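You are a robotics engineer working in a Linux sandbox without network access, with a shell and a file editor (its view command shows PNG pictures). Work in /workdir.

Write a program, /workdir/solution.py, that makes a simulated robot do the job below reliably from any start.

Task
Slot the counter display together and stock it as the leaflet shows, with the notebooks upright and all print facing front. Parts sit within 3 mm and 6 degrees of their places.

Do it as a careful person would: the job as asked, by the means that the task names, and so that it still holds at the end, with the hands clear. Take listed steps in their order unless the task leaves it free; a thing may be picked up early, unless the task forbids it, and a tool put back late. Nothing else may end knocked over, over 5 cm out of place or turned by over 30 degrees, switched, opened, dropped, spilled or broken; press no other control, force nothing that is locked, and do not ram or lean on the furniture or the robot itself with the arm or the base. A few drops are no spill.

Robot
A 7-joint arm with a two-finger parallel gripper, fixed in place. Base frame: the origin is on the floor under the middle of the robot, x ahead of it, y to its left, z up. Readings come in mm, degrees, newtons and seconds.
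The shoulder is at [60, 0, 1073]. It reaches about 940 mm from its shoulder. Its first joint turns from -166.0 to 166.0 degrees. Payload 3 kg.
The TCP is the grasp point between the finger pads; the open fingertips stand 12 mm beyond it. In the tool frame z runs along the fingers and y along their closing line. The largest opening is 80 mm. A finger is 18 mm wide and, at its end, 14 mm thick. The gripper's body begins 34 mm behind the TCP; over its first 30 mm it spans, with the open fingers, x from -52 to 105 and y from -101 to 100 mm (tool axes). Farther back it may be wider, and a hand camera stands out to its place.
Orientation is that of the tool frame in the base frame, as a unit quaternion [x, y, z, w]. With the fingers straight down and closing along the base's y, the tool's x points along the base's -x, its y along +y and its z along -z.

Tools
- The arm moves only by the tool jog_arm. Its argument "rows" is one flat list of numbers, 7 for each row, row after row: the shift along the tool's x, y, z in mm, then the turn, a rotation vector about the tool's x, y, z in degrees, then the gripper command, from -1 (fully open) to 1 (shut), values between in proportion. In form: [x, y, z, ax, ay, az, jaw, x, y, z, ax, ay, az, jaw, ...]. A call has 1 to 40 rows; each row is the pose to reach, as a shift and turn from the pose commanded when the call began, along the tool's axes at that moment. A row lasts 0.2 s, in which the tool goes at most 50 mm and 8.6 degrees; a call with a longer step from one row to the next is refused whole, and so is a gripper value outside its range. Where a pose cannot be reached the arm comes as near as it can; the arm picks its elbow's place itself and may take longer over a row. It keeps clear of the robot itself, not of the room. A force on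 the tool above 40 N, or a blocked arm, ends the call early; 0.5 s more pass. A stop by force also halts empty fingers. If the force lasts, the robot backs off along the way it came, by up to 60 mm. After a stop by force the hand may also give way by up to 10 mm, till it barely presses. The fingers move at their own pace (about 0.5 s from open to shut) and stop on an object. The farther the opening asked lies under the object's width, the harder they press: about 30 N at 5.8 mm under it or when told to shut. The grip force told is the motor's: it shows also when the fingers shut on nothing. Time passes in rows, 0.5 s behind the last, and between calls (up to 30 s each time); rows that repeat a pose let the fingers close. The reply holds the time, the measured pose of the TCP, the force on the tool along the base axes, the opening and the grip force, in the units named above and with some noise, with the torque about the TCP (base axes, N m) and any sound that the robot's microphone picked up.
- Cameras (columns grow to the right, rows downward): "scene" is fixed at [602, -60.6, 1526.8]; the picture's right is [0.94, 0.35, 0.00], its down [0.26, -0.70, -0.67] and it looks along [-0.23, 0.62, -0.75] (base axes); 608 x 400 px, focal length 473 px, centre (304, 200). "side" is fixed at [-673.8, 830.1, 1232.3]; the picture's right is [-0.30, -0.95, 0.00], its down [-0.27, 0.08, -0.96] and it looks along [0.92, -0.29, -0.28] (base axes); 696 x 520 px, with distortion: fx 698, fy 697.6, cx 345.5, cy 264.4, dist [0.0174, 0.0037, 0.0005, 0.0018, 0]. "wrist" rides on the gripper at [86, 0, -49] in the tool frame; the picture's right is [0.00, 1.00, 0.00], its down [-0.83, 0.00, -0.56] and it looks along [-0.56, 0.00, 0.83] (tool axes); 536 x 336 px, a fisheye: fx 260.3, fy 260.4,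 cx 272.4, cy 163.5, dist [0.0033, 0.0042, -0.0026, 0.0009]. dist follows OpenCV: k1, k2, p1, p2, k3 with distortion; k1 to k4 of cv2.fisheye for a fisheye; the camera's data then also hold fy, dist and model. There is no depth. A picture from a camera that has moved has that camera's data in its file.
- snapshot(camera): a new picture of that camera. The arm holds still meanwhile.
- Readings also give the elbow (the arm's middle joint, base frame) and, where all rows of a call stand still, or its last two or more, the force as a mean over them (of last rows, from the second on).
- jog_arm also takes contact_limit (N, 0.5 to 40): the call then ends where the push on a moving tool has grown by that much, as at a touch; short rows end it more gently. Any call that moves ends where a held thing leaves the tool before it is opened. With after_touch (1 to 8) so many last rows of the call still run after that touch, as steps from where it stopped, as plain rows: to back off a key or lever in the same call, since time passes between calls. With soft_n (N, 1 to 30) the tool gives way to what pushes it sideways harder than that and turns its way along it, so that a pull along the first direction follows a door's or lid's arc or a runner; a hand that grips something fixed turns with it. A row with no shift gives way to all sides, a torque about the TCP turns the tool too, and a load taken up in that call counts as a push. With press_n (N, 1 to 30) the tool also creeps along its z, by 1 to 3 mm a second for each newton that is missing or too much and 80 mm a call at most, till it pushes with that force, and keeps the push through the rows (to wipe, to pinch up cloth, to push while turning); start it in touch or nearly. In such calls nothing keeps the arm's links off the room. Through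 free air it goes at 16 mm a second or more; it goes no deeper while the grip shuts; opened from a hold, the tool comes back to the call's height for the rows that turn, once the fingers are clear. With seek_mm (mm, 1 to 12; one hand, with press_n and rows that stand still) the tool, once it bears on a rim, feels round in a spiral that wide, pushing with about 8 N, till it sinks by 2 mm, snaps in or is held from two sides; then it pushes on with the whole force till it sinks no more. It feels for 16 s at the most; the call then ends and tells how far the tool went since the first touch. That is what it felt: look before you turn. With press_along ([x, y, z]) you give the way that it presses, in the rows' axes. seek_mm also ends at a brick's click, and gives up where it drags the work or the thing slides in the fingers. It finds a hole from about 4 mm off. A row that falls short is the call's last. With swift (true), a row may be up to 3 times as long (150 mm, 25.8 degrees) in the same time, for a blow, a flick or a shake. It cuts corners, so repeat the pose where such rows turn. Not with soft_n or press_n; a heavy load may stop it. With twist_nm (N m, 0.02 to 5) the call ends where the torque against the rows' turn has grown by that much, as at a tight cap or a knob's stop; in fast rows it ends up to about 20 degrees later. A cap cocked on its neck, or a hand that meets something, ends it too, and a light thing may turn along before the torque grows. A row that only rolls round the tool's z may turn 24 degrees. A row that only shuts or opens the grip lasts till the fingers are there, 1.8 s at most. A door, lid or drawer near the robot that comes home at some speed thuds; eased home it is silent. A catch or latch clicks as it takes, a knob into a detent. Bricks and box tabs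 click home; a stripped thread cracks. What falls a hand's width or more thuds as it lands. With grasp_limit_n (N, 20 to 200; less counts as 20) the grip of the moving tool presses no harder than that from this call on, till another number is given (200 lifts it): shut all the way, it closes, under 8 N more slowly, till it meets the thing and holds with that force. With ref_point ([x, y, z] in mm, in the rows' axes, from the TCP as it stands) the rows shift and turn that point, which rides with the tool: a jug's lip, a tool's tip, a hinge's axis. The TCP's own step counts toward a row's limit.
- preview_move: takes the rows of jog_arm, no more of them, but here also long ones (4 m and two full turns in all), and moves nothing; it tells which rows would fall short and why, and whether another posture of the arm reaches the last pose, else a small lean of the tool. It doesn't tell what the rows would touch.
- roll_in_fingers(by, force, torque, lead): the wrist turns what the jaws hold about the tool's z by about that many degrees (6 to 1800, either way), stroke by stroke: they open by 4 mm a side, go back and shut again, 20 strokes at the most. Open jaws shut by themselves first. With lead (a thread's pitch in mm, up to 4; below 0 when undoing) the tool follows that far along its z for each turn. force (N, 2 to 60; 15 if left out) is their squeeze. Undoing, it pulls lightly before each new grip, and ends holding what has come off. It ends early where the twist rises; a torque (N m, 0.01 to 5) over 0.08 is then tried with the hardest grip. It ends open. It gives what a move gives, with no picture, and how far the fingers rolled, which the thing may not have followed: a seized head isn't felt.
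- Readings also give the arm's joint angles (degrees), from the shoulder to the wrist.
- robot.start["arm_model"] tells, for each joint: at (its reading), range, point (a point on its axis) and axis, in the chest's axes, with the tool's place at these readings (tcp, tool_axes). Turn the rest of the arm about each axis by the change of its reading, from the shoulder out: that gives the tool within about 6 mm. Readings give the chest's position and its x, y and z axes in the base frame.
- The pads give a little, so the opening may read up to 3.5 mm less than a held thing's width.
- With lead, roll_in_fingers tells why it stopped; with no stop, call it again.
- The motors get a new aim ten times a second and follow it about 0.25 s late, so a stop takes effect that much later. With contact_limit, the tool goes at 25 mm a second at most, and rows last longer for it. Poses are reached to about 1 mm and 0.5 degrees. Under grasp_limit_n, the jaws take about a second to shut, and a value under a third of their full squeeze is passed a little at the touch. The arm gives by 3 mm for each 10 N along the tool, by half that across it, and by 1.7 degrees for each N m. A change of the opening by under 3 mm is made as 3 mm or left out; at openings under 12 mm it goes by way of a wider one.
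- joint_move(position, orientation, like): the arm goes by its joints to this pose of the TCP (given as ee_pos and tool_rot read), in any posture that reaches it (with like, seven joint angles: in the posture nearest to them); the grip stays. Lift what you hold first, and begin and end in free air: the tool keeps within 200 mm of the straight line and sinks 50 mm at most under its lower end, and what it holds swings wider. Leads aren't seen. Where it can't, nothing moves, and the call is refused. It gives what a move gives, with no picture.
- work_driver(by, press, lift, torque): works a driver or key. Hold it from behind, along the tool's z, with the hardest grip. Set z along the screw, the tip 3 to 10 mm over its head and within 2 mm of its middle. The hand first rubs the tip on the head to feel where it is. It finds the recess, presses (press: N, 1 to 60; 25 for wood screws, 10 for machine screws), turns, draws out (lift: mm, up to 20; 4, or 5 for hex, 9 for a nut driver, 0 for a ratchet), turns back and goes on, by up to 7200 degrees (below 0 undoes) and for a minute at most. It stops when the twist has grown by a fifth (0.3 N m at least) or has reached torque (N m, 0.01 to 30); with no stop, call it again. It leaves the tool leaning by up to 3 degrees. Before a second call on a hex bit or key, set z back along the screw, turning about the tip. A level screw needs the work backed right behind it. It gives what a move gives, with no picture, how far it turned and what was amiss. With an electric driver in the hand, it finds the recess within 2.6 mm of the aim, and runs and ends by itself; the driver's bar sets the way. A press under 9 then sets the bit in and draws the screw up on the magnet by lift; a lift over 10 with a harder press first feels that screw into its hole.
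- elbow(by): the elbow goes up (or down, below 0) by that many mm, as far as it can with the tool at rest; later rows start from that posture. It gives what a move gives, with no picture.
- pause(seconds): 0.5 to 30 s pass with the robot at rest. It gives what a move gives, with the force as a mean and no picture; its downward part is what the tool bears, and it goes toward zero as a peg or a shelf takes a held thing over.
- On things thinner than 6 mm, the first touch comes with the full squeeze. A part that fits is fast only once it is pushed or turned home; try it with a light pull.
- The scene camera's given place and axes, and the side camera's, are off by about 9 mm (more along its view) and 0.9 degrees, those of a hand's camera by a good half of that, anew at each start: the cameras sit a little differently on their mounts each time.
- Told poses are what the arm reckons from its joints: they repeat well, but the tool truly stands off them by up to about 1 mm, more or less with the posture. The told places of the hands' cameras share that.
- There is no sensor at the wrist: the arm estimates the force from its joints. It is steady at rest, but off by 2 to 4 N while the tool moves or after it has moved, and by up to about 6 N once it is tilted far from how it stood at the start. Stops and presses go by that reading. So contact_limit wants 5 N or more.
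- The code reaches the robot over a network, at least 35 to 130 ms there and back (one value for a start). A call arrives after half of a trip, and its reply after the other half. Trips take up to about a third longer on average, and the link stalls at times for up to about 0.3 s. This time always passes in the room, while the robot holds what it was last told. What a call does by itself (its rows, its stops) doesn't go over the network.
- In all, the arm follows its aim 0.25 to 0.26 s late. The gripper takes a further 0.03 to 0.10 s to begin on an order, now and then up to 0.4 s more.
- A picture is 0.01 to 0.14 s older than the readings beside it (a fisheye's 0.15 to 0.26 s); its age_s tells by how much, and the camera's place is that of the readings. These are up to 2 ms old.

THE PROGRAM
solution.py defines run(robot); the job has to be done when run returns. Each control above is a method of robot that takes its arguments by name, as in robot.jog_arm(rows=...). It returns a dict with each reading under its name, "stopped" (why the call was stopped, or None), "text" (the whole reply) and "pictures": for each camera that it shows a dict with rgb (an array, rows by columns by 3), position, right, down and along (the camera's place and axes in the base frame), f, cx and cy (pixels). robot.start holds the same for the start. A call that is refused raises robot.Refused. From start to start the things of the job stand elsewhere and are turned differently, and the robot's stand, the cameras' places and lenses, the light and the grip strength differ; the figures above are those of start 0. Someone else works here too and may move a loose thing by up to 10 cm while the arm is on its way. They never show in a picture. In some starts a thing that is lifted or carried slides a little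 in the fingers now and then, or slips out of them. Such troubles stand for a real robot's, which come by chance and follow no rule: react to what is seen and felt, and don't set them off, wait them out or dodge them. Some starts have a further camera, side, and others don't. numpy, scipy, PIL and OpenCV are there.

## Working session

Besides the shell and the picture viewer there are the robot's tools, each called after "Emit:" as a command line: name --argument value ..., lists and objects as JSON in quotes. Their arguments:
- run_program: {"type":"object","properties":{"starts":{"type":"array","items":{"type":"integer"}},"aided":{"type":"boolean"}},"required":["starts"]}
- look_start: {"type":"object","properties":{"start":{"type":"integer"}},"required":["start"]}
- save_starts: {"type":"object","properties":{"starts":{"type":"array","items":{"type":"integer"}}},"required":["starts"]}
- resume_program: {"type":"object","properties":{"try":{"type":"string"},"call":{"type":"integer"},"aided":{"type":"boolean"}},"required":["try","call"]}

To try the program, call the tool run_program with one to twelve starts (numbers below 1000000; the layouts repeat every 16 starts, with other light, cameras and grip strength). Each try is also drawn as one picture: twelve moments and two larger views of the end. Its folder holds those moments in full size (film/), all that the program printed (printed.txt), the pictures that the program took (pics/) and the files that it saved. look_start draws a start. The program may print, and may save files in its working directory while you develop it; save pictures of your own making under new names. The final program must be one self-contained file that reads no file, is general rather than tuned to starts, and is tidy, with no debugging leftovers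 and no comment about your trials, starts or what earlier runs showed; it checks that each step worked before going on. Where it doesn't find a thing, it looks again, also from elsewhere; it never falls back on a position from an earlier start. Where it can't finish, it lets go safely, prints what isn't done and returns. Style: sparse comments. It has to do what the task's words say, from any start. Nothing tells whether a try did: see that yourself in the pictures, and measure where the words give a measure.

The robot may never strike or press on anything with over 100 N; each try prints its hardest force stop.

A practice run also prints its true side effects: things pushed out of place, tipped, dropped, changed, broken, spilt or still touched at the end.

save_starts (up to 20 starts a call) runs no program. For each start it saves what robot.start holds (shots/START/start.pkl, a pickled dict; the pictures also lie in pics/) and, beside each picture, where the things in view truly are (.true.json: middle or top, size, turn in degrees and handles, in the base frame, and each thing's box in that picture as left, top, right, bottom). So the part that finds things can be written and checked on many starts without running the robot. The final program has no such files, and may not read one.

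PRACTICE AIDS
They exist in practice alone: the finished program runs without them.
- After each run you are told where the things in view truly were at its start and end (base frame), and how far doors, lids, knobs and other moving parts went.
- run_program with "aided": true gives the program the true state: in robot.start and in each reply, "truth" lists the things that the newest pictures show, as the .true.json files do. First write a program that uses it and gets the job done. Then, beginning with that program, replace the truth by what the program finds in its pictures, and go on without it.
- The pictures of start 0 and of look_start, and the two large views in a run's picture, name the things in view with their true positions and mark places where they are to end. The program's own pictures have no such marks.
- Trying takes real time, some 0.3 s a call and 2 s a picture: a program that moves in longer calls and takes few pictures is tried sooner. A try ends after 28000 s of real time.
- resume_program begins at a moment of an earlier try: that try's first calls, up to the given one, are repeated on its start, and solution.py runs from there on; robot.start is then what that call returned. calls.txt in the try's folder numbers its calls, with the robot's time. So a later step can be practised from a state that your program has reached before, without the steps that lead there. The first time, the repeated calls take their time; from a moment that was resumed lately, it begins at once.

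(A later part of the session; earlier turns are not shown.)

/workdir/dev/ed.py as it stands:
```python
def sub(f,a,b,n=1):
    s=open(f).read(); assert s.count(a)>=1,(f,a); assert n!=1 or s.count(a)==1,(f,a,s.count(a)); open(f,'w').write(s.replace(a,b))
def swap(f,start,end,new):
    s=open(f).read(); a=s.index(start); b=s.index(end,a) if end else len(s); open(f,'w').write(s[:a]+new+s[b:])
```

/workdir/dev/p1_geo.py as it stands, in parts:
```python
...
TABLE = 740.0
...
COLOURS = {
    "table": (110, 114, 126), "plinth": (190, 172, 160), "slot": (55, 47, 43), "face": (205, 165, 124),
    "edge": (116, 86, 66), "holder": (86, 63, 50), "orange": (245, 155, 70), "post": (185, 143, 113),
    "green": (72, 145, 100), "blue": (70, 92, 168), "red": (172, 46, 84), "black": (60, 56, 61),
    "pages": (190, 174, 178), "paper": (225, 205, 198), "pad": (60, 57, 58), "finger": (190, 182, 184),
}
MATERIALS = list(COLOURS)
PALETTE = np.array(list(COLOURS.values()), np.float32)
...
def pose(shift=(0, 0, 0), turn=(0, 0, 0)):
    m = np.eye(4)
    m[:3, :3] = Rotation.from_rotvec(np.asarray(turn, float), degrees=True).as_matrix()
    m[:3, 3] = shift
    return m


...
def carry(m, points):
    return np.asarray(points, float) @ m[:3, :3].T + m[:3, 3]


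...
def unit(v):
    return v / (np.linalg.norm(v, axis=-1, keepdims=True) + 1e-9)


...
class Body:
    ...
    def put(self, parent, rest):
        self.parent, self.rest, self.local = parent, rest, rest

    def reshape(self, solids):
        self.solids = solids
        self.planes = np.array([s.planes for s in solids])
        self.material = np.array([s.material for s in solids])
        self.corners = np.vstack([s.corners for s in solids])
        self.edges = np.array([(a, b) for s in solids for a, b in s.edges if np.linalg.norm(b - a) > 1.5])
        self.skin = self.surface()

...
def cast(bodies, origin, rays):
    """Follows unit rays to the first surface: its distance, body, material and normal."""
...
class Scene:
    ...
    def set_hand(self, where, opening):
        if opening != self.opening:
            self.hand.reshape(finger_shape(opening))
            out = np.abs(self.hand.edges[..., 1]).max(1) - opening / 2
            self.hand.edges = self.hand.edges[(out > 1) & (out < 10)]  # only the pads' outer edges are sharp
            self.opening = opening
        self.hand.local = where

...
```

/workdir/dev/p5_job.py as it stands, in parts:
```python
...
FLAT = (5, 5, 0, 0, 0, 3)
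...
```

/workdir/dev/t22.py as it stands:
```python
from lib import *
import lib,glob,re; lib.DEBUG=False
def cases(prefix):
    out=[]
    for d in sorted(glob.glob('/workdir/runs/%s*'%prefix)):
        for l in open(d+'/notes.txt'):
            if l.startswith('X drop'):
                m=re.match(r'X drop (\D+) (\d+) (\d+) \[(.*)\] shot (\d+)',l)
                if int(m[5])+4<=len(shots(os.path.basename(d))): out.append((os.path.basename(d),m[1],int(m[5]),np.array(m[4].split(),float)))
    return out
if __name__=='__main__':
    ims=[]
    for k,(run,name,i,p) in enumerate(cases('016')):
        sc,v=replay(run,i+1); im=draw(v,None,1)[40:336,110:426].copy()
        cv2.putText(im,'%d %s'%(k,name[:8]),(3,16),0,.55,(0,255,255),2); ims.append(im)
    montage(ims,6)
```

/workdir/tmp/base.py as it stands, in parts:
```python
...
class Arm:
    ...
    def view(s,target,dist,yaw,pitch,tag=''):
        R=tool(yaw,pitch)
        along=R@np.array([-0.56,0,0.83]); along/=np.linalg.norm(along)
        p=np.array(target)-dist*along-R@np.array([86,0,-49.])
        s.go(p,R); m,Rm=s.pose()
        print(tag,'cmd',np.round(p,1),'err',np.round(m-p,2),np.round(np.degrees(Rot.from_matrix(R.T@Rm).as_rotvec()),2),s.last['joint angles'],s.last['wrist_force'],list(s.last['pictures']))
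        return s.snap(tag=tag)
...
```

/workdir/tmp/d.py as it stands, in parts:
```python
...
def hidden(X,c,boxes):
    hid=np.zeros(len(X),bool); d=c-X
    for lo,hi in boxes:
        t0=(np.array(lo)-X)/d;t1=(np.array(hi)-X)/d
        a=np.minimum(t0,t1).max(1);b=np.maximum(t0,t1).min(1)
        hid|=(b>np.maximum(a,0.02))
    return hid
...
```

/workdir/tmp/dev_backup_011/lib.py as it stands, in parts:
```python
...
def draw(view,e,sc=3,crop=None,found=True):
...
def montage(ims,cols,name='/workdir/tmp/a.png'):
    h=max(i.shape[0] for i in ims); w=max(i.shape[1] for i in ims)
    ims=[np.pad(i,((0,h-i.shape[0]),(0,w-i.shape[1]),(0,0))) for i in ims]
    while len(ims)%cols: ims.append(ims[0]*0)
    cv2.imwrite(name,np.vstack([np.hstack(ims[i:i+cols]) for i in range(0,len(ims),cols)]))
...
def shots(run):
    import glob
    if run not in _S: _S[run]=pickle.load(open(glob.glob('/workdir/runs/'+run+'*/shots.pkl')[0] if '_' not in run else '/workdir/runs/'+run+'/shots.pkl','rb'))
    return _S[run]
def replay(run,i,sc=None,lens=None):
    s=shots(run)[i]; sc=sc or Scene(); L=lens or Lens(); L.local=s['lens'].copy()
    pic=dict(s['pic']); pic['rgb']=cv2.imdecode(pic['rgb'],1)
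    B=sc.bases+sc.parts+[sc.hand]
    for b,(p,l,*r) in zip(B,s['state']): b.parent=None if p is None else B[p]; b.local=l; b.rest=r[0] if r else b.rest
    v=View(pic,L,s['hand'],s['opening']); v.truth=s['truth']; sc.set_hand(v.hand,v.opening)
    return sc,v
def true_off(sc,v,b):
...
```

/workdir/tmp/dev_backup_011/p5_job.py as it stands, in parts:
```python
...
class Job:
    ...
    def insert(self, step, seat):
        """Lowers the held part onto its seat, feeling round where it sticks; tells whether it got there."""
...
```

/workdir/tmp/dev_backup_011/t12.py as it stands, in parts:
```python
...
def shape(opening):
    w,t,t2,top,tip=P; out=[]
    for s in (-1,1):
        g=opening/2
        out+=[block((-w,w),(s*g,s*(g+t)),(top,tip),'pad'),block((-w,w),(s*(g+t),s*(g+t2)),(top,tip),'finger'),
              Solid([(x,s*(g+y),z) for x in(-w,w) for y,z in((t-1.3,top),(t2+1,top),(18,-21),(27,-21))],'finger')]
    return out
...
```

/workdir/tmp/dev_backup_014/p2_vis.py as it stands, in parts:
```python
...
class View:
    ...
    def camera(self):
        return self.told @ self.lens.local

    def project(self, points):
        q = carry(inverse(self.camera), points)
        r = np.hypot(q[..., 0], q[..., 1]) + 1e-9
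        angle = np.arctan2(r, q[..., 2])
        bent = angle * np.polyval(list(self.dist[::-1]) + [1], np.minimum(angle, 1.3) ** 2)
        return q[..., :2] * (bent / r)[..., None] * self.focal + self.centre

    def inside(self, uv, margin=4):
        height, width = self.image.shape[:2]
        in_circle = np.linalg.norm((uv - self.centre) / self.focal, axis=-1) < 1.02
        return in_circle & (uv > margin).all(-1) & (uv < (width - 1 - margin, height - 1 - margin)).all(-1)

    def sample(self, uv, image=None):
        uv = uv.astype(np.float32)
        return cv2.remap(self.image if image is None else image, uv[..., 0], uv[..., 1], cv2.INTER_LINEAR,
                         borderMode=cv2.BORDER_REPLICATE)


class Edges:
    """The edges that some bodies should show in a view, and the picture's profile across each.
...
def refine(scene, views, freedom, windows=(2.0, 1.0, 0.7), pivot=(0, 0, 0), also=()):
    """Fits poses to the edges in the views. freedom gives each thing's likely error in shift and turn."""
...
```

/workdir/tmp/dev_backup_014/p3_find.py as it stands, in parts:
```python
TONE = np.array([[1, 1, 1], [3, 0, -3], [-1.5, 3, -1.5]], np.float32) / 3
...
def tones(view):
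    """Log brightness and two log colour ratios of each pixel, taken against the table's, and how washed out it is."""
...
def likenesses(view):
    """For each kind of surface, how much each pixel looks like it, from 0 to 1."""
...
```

View /workdir/tmp/a.png

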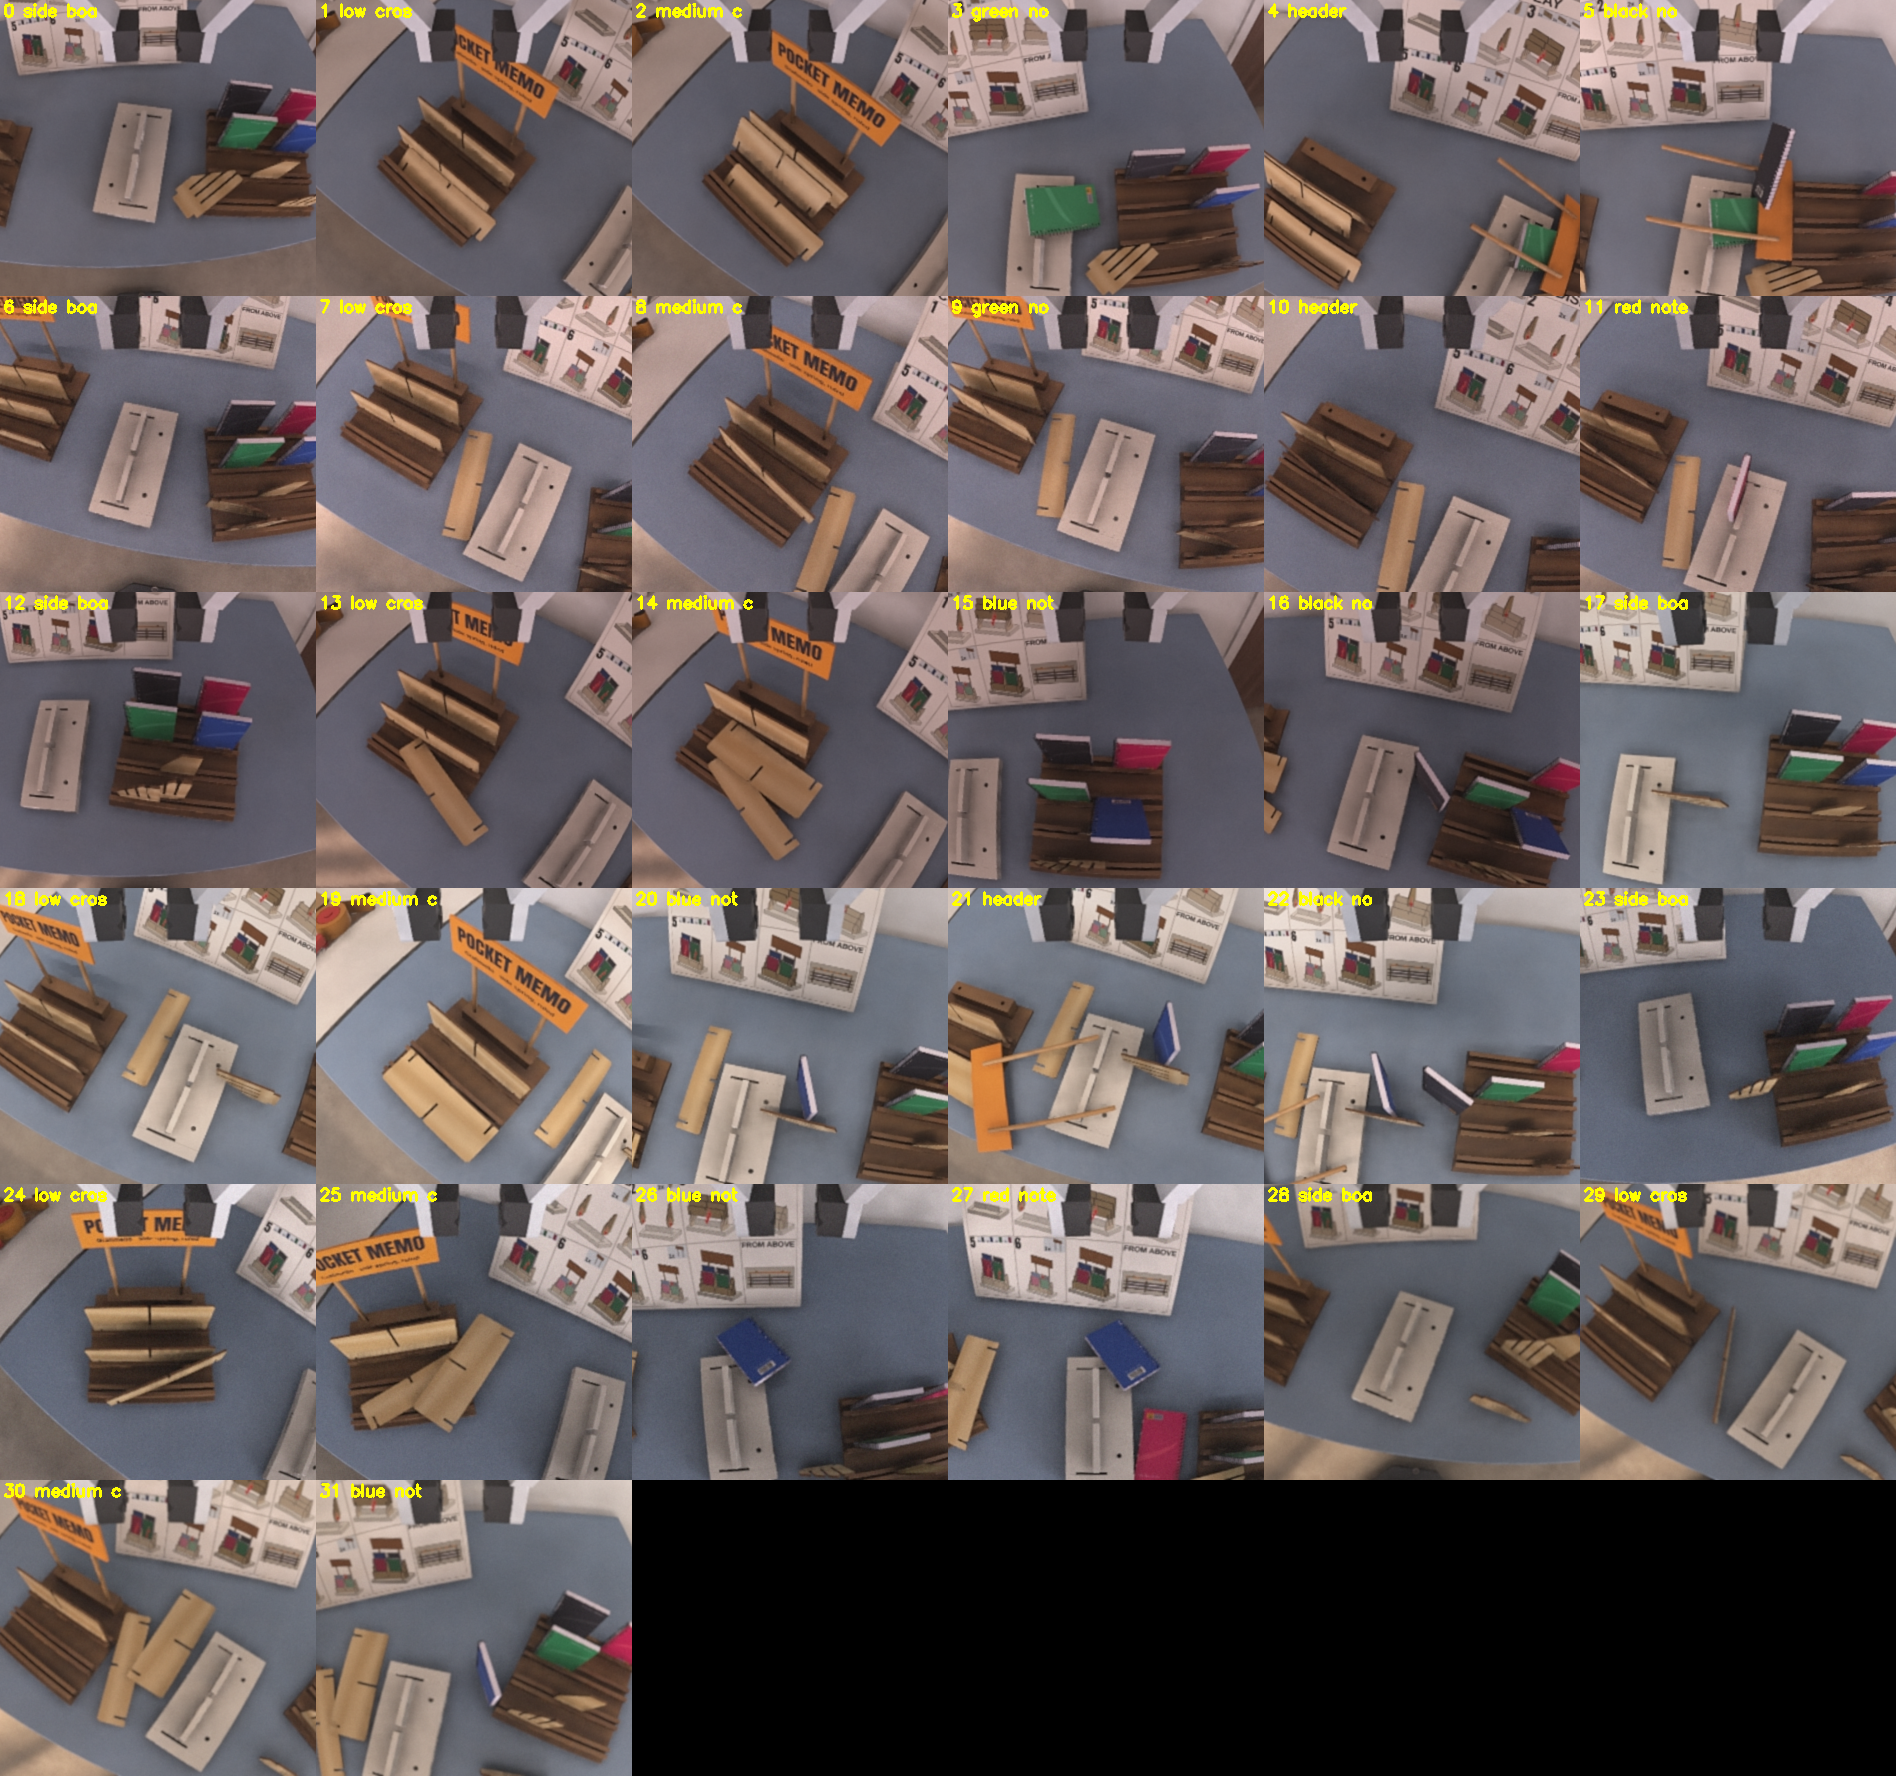

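```bash
cd /workdir/runs; for d in 009* 010* 011* 012* 013* 014* 015*; do if grep -q -E "slipped|left the tool|dropped|Dropped" $d/notes.txt $d/printed.txt 2>/dev/null; then echo "== $d: $(grep -h -E 'slipped|left the tool|dropped|Dropped' $d/notes.txt $d/printed.txt | head -1 | cut -c1-150)"; fi; done; ls | cut -c1-3 | sort | uniq -c; ls 015_start38; tail -25 015_start38/notes.txt | cut -c1-200
```

```text
== 011_start1005: stop stopped in row 10: the held thing left the tool; the commanded pose is now the measured one [566.10 200.80 1109.50] [-0.20 1.00 -1.00]
== 011_start16: stop stopped in row 15: the held thing left the tool; the commanded pose is now the measured one [378.00 463.50 891.10] [0.70 1.40 1.30]
== 011_start24: stop stopped in row 5: the held thing left the tool; the commanded pose is now the measured one [124.60 670.90 935.20] [2.30 0.10 -0.10]
== 011_start41: stop stopped in row 4: the held thing left the tool; the commanded pose is now the measured one [261.00 344.80 1082.20] [-0.50 -1.00 1.10]
== 014_start24: trouble the side board has slipped out of the fingers
== 014_start41: trouble the divider has slipped out of the fingers
== 015_start27: trouble the red notebook has slipped out of the fingers
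== 015_start38: trouble the black notebook has slipped out of the fingers
== 015_start41: trouble the medium cross board has slipped out of the fingers
      1 002
      1 003
      1 004
      1 005
      6 006
      8 007
      1 008
      4 009
      2 010
     12 011
      3 012
      3 013
     10 014
     12 015
      6 016
calls.txt
film
film.png
notes.txt
pics
printed.txt
shots.pkl
solution.py
track book holder [-0.45 -0.38 0.09] 0.82 984 [0.82 0.81]
part [0.89 0.08 -0.16 0.07 0.09 0.24]
taken [0.19 0.05 0.33 0.05 -0.16 -0.10] 40.40 [32.60 52.60 10.10 70.20 -9.60 57.70 -96.80]
travel 279.34 2 2
look 58 call 272 t 640.50 [413.05 479.22 1019.34]
TRUTH 58 black notebook off [-1.70 -0.60 -26.50] tilt 0
track plinth [0.42 -0.04 -0.10] 0.81 808 [0.88 0.56 0.69 0.65 0.53 0.69 0.74 0.88 0.00 0.97]
way 2 16.00
look 59 call 274 t 642.40 [412.12 479.84 1019.10]
track plinth [-0.01 -0.17 -0.05] 0.80 828 [0.85 0.58 0.62 0.68 0.54 0.81 0.70 0.89 0.00 0.94]
hover [7.50 3.03 115.75 -0.04 -0.33 -0.33]
stop stopped in row 15: the force on the tool changed by as much as was asked; the commanded pose now lies on the row's line, as far along as the tool got [411.40 481.30 1002.50] [-1.70 -1.70 3.00]
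stop stopped in row 5: the force on the tool changed by as much as was asked; the commanded pose now lies on the row's line, as far along as the tool got [411.20 480.60 1001.50] [-1.80 -0.60 3.30]
slide 23.85 7.10
trouble the black notebook has slid in the fingers
===== black notebook 653.00
travel 303.40 2 2
heard 281 [heard: thud]
trouble the black notebook has slipped out of the fingers
===== black notebook 656.80
look 60 call 285 t 665.10 [612.00 504.69 1049.47]
look 61 call 287 t 668.90 [593.35 438.53 1140.03]
look 62 call 289 t 672.70 [662.27 442.62 1049.83]
look 63 call 291 t 676.40 [622.18 464.29 1049.99]
end 291 calls 64 pictures 676.40 s; real 914.75 cpu 56.53
```

```bash
cd /workdir/dev; cat > t23.py <<'E'
from lib import *
import lib; lib.DEBUG=False
from t22 import cases
ims=[]
C=cases('016')
for k in (8,12,24,16):
    run,name,i,p=C[k]
    for j in range(4):
        sc,v=replay(run,i+j); ims.append(draw(v,None,1))
montage(ims,4)
E
python t23.py
```

```text
(no output)
```

View /workdir/tmp/a.png

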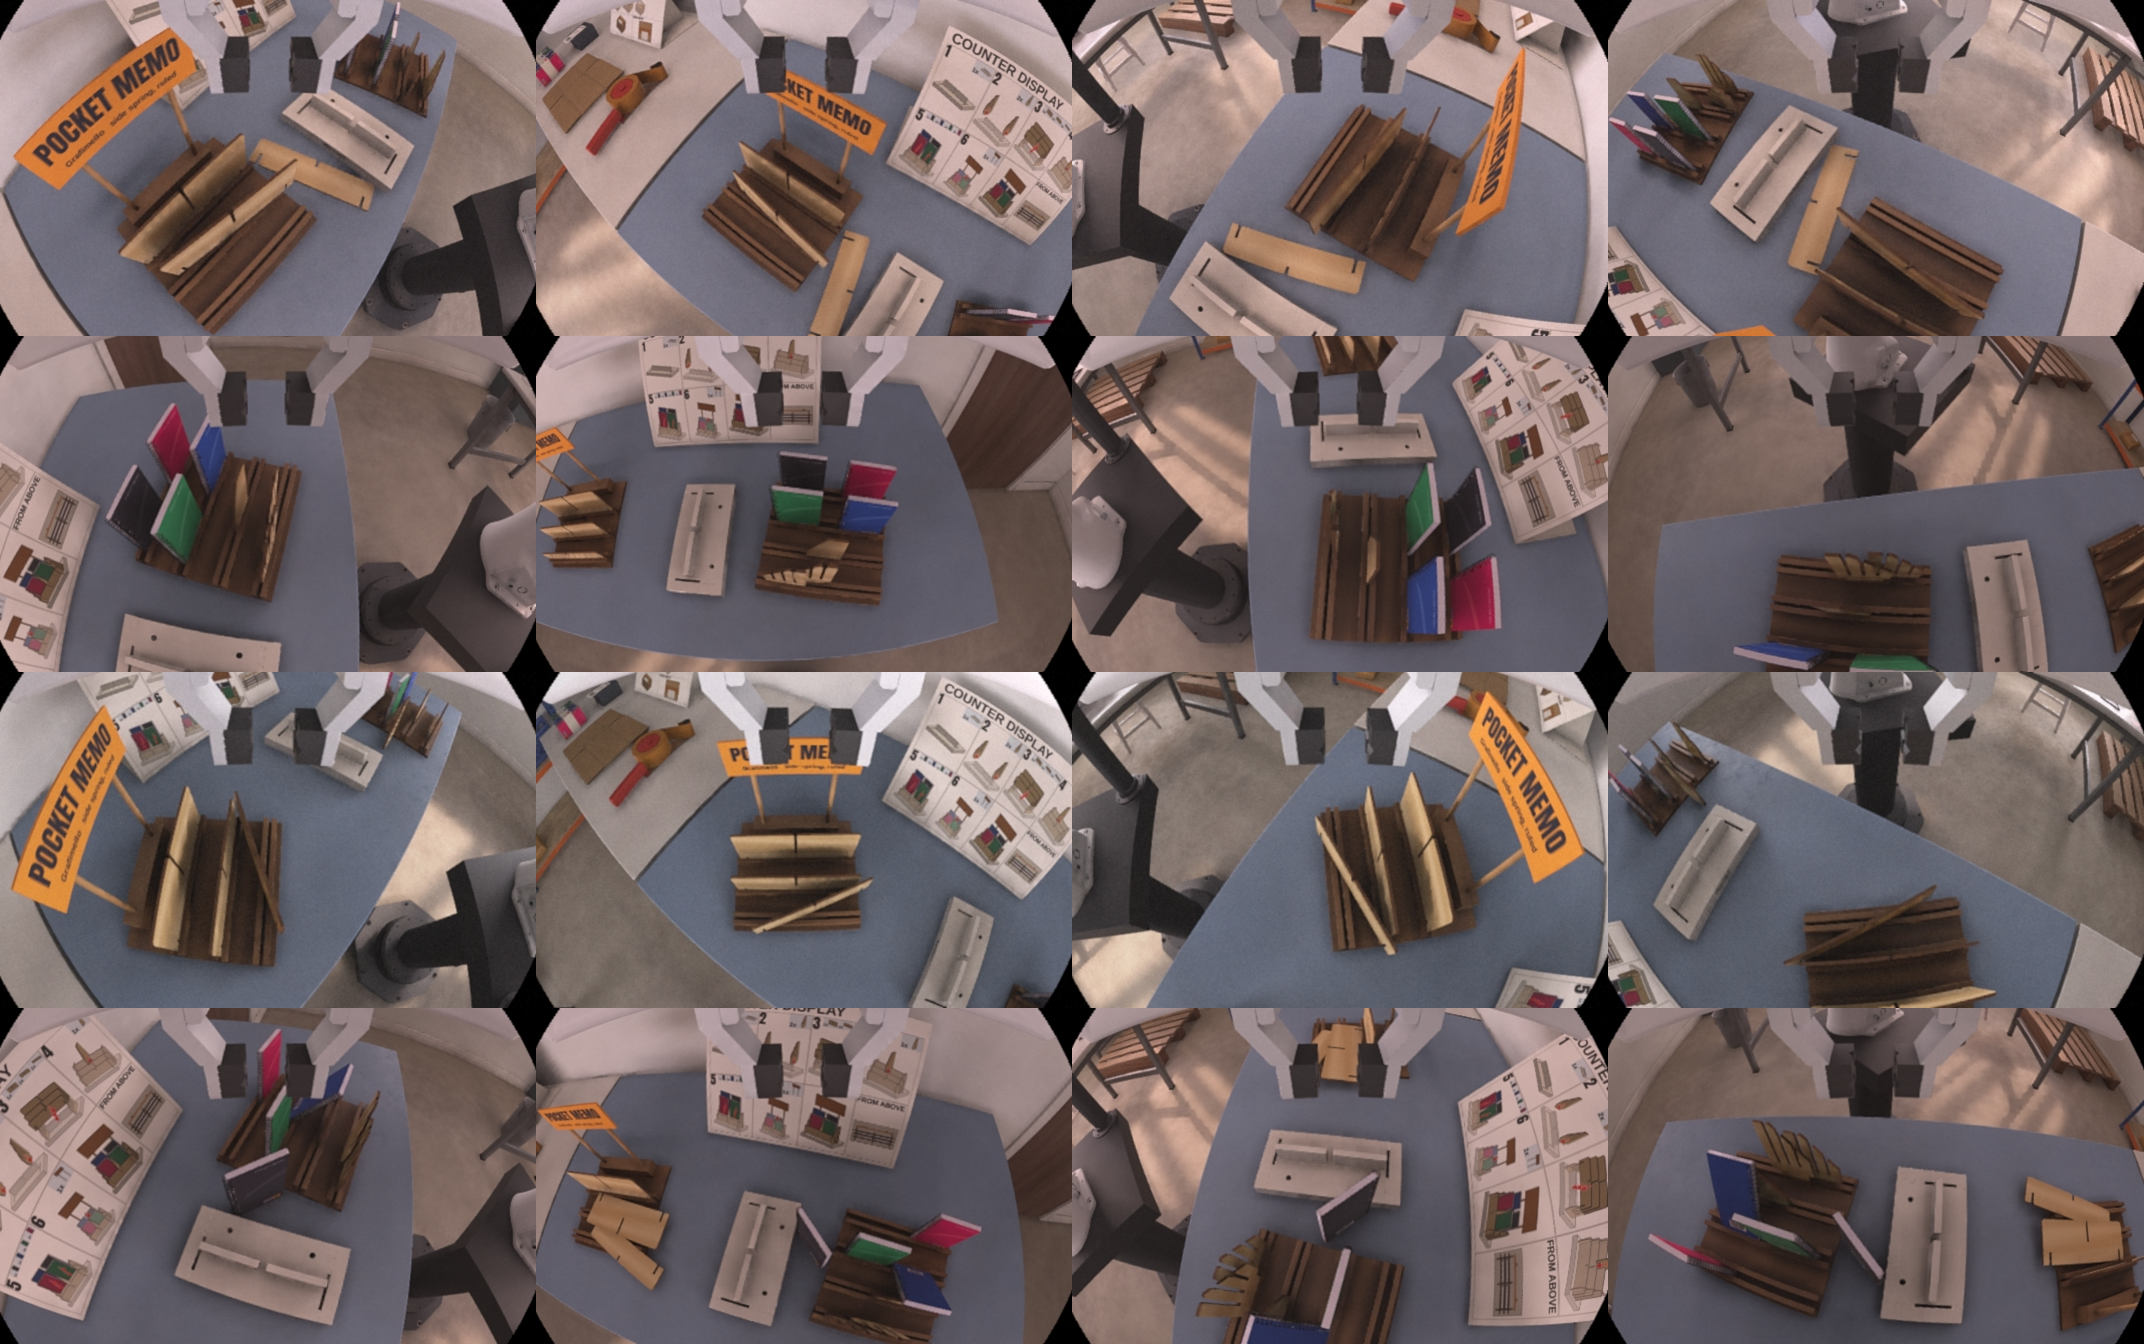

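```bash
cd /workdir/dev; python - <<'E'
from ed import *
sub('p2_vis.py','''    def inside(self, uv''','''    def rays(self, uv):
        q = (uv - self.centre) / self.focal
        angle = bent = np.linalg.norm(q, axis=-1, keepdims=True)
        for _ in range(3):
            angle = bent / np.polyval(list(self.dist[::-1]) + [1], angle ** 2)
        return np.concatenate([unit(q) * np.sin(angle), np.cos(angle)], -1) @ self.camera[:3, :3].T

    def inside(self, uv''')
E
cat > p3_loose.py <<'E'


# ---------------------------------------------------------------- finding a fallen part

def tone_of(colours):
    return np.log((np.asarray(colours) + 8) / (np.array(COLOURS["table"]) + 8)) @ TONE.T


def resemblance(tone, centre, darker, lighter):
    away, hue = tone - centre, centre * (0, 1, 1)
    away[..., 0] -= away[..., 0].clip(darker, lighter)
    away -= ((away * hue).sum(-1) / ((hue * hue).sum(-1) + 1e-6)).clip(-0.25, 0.3)[..., None] * hue
    spread = np.array([0.2, 0.06, 0.045]) + np.array([0, 0.1, 0.1]) * np.linalg.norm(hue, axis=-1, keepdims=True)
    return np.exp(-0.5 * ((away / spread) ** 2).sum(-1))


def table_top(views):
    """The corners of the part of the table that the views show."""
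    ticks = np.arange(-1100, 1101, 8.0)
    grid = np.dstack([*np.meshgrid(ticks, ticks), np.full((len(ticks),) * 2, TABLE)])
    votes = sum(v.sample(uv, likenesses(v)["table"]) * v.inside(uv) for v in views for uv in [v.project(grid)])
    seen = sum(v.inside(v.project(grid)).astype(float) for v in views)
    blue = cv2.morphologyEx((votes > 0.5 * seen + 0.6).astype(np.uint8), cv2.MORPH_OPEN, np.ones((3, 3)))
    _, labels, stats, _ = cv2.connectedComponentsWithStats(cv2.dilate(blue, np.ones((5, 5))))
    points = grid[(labels == 1 + stats[1:, cv2.CC_STAT_AREA].argmax()) & (blue > 0)][:, :2]
    return ConvexHull(points).equations


def table_margin(table, points):
    """How far inside the table's edge the points are."""
    return -(points[..., :2] @ table[:, :2].T + table[:, 2]).max(-1)


class Clues:
    """What a view shows that the known things do not explain: patches of a part's colour, and edges."""

    def __init__(self, scene, view, part, table):
        scene.set_hand(view.hand, view.opening)
        self.view, self.eye = view, view.camera[:3, 3]
        height, width = view.image.shape[:2]
        uv = np.stack(np.meshgrid(np.arange(0.5, width, 2), np.arange(0.5, height, 2)), -1)
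        rays, known = view.rays(uv), scene.known()
        depth, owner, material, normal = (a.reshape(uv.shape[:2] + a.shape[1:]) for a in cast(known, self.eye, rays.reshape(-1, 3)))
        full, washed = tones(view)
        tone = view.sample(uv, full)
        off_table = (owner < 0) & (table_margin(table, self.eye + depth[..., None] * rays) < 0)
        unknown = off_table | (material == MATERIALS.index("paper")) | ~view.inside(uv)

        expected = np.zeros_like(tone)
        surface = material + 100 * (owner + 1) + 10000 * np.rint(normal + 1) @ (1, 3, 9)
        for label in np.unique(surface):
            mine = surface == label
            usual = tone_of(PALETTE[material[mine][0]])
            alike = mine & ~unknown & (resemblance(tone, usual, -1.0, 0.3) > 0.3) if mine.sum() > 150 else mine & False
            expected[mine] = np.median(tone[alike], 0) if alike.sum() > 100 else usual - (0.3 * (normal[mine][0, 2] < 0.5), 0, 0)
        usual = np.max([resemblance(tone, np.roll(expected, shift, (0, 1)), -0.5, 0.25)
                        for shift in ((0, 0), (1, 0), (-1, 0), (0, 1), (0, -1))], 0)
        own = part.material[0].max() if False else part.colour
        like = resemblance(tone, tone_of(COLOURS[own]), -1.2 if own == "face" else -0.6, 0.2)
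        colour = np.log((like + 0.12) / (np.where(unknown, like, usual) + 0.12)) / 2

        dx, dy = (cv2.Sobel(full * (1, 2.5, 2.5), cv2.CV_64F, *d, scale=1 / 8) for d in ((1, 0), (0, 1)))
        xx, yy, xy = (dx * dx).sum(2), (dy * dy).sum(2), (dx * dy).sum(2)
        strength = np.sqrt(xx + yy) + 1e-6
        edge = np.dstack([strength ** 2, xx - yy, 2 * xy]) / strength[..., None] ** 2 * ((strength - 0.03) / 0.07).clip(0, 1)[..., None]
        explained = np.zeros((height, width), np.uint8)
        for u, v in Edges(scene, view, known, 1).uv:
            cv2.circle(explained, (round(u), round(v)), 2, 1, -1)
        edge = view.sample(uv, cv2.blur(edge * (1 - 0.8 * explained[..., None]), (2, 2)).astype(np.float32)) * ~unknown[..., None]
        self.maps = np.dstack([colour, edge[..., 1:]]).astype(np.float32)
        self.depth = depth.astype(np.float32)
        self.blur(0.5)

    def blur(self, sigma):
        self.soft = np.dstack([cv2.GaussianBlur(self.maps, (0, 0), sigma) * np.float32([1, *[max(sigma, 1)] * 2]), self.depth])

    def read(self, points):
        """The picture places of points, and the clues there; none where a point is hidden."""
        uv = self.view.project(points)
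        values = cv2.remap(self.soft, (uv.astype(np.float32) - 0.5) / 2, None, cv2.INTER_LINEAR)
        return uv, values[..., :3] * (np.linalg.norm(points - self.eye, axis=-1) < values[..., 3] + 6)[..., None]


def outline_and_face(part, count=64):
    """Points round a part's outline and over its face, in its middle plane."""
    solids = part.solids[:1] if part.colour == "orange" else part.solids
    mask, y = np.zeros((300, 260), np.uint8), np.mean([s.corners[:, 1].mean() for s in solids])
    for solid in solids:
        cv2.fillConvexPoly(mask, cv2.convexHull(np.rint(solid.corners[:, ::2] + (130, 20)).astype(np.int32)), 1)
    mask = cv2.morphologyEx(mask, cv2.MORPH_CLOSE, np.ones((7, 7)))
    ring = cv2.findContours(mask, cv2.RETR_EXTERNAL, cv2.CHAIN_APPROX_NONE)[0][0][:, 0]
    step = int(np.sqrt(mask.sum() / count))
    face = np.argwhere(mask[::step, ::step])[:, ::-1] * step
    return [np.insert(p - (130.0, 20), 1, y, axis=1) for p in (ring[np.arange(count) * len(ring) // count], face)]


def pose_scores(clues, outline, face, turns, places):
    points = np.vstack([outline, face]) @ turns.transpose(0, 2, 1) + places[:, None]
    n, score = len(outline), -0.15 * (TABLE - points[..., 2].min(1)).clip(0)
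    for clue in clues:
        uv, values = clue.read(points)
        along = np.roll(uv[:, :n], 1, 1) - np.roll(uv[:, :n], -1, 1)
        length = np.linalg.norm(along, axis=2)
        x, y = along.transpose(2, 0, 1) / (length + 1e-6)
        edges = (((y * y - x * x) * values[:, :n, 1] - 2 * x * y * values[:, :n, 2]) * length).sum(1) / (length.sum(1) + 60)
        facing = np.abs((turns[:, :, 1] * unit(places - clue.eye)).sum(1))
        score += (facing + 0.1) * values[:, n:, 0].mean(1) + edges * (0.4 + 0.6 * facing.clip(0, 0.3) / 0.3)
    return score / len(clues)


def likely_poses(clues, part, around, count=5):
    """Lets many guessed poses climb towards the clues, and gives the best that differ."""
    outline, face = outline_and_face(part)
    middle, rng = face.mean(0), np.random.default_rng(0)
    outline, face = outline - middle, face - middle
    for clue in clues:
        clue.blur(4)
    spots = rng.uniform((-260, -260, 0), (260, 260, 150), (200, 200, 3)) + (*around[:2], TABLE)
    worth = sum(clue.read(spots)[1][..., 0] for clue in clues).ravel()
    chance = np.exp(2.5 * worth.clip(None, 2))
    places = spots.reshape(-1, 3)[rng.choice(len(chance), 6000, p=chance / chance.sum())]
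    angles = rng.uniform(0, 360, (len(places), 3))
    angles[:, 1:] = np.where(rng.random((len(places), 2)) < 0.7, angles[:, 1:] // 90 * 90, angles[:, 1:])
    turns = Rotation.from_euler("ZXY", angles, degrees=True).as_matrix()
    for keep, sigma, stride, rounds in ((6000, 4, 14, 1), (1500, 4, 12, 14), (400, 2.5, 7, 30), (120, 1.3, 4, 60), (40, 0.7, 2, 80)):
        for clue in clues:
            clue.blur(sigma)
        turns, places = turns[:keep], places[:keep]
        score = pose_scores(clues, outline, face, turns, places)
        for _ in range(rounds):
            step = rng.normal(0, stride, (keep, 6)) * (rng.random((keep, 6)) < 0.5)
            flips = np.array([(0, 0, 0), (180, 0, 0), (0, 180, 0), (0, 0, 180)])[rng.choice(4, keep, p=(0.88, 0.04, 0.04, 0.04))]
            new_turns = turns @ Rotation.from_rotvec(0.8 * step[:, 3:] + flips, degrees=True).as_matrix()
            new_places = places + (turns @ step[:, :3, None])[..., 0]
            new_score = pose_scores(clues, outline, face, new_turns, new_places)
            better = new_score > score
            turns[better], places[better], score[better] = new_turns[better], new_places[better], new_score[better]
        order = np.argsort(-score)
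        turns, places, score = turns[order], places[order], score[order]
    found = []
    for turn, place, value in zip(turns, places, score):
        m = pose(place - turn @ middle)
        m[:3, :3] = turn
        if all(np.linalg.norm(place - carry(other, middle)) > 10 or abs(turn[:, 1] @ other[:3, 1]) < 0.98 for _, other in found):
            found.append((value, m))
    return found[:count], middle
E
cat > t24.py <<'E'
# loose finder on the practice drops
from lib import *
import lib; lib.DEBUG=False
from t22 import cases
import pickle
C=cases('016')+[('015_start38','black notebook',None,None),('015_start41','medium cross board',None,None),('015_start27','red notebook',None,None)]
def setup(k,found):
    run,name,i,p=C[k]
    if i is None: i=len(shots(run))-4; p=shots(run)[i+1]['hand'][:3,3]
    sc,v=replay(run,i); L=v.lens
    views=[replay(run,i+j,sc,L)[1] for j in range(4)]
    prev=[j for j in range(k) if C[j][0]==run]
    for j in prev:
        if j in found: sc.parts[found[j][0]].put(None,found[j][1]); sc.parts[found[j][0]].rest=None
    part=[b for n,b in enumerate(sc.parts) if b.name==name and b.local is None and not any(j in found and found[j][0]==n for j in prev)][0]
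    part.colour='face' if name in('divider',) or 'board' in name else 'orange' if name=='header' else name.split()[0]
    for b in sc.bases[:3]: refine(sc,views,{b:FLAT},(3,2,1))
    return sc,views,part,p
def truth_of(sc,views,part):
    return min((true_off(sc,v,part) for v in views),key=lambda d:np.nan_to_num(np.linalg.norm(d),nan=999))
if __name__=='__main__':
    ims=[]
    for k in map(int,sys.argv[1].split(',')):
        sc,views,part,p=setup(k,{})
        t=time.time(); table=table_top(views); clues=[Clues(sc,v,part,table) for v in views]; t1=time.time()-t
        f,mid=likely_poses(clues,part,p)
        print(k,part.name,'%.1f %.1f'%(t1,time.time()-t))
        for s,m in f:
            part.local=m; print('   %.2f'%s,truth_of(sc,views,part),m[2,:3])
        for c in clues:
            a=np.dstack([(-c.maps[...,0]).clip(0,1)*.5,np.linalg.norm(c.maps[...,1:],axis=2),c.maps[...,0].clip(0,1)])*255
            a=cv2.resize(a.astype(np.uint8),None,fx=2,fy=2)
            o,_=outline_and_face(part)
            for u,v in c.view.project(carry(f[0][1],o)): cv2.circle(a,(round(u),round(v)),1,(255,255,255),-1)
            ims.append(np.ascontiguousarray(a[::-1,::-1]))
    montage(ims,4)
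E
python t24.py 0,12,23,33
```

```text
0 side board 1.6 4.5
   1.40 [-0.01 -1.07 -4.31] [ 0.14 -0.94  0.31]
12 side board 1.5 4.5
   0.30 [-18.29  36.26  11.9 ] [-0.93  0.27  0.25]
   0.29 [-24.89  45.93  19.23] [-0.93  0.27  0.23]
   0.28 [-29.4   45.79  29.99] [-0.97 -0.26 -0.01]
   0.28 [-9.57 26.95 19.92] [-0.86  0.33  0.39]
   0.27 [-6.86 17.58 31.12] [ 0.89 -0.36 -0.29]
23 side board 1.6 4.5
   0.53 [-0.06  0.81 -3.02] [-0.   -0.01  1.  ]
   0.49 [ -0.51   0.89 -15.7 ] [-0.03  0.    1.  ]
   0.41 [-16.7   11.15  16.45] [-0.95  0.3   0.02]
   0.40 [-9.95 14.02  7.77] [ 0.45 -0.13 -0.89]
   0.40 [-13.15  14.35  -2.88] [-0.95  0.26 -0.14]
33 medium cross board 1.6 4.9
   0.52 [-1.71  0.09 -7.67] [ 0.01 -0.01  1.  ]
   0.52 [16.5  11.87 -6.52] [ 0.05 -0.58  0.81]
   0.48 [ 21.57  18.68 -19.44] [-0.01 -0.81  0.59]
   0.44 [17.58 15.72  6.35] [-0.05 -0.87  0.5 ]
```

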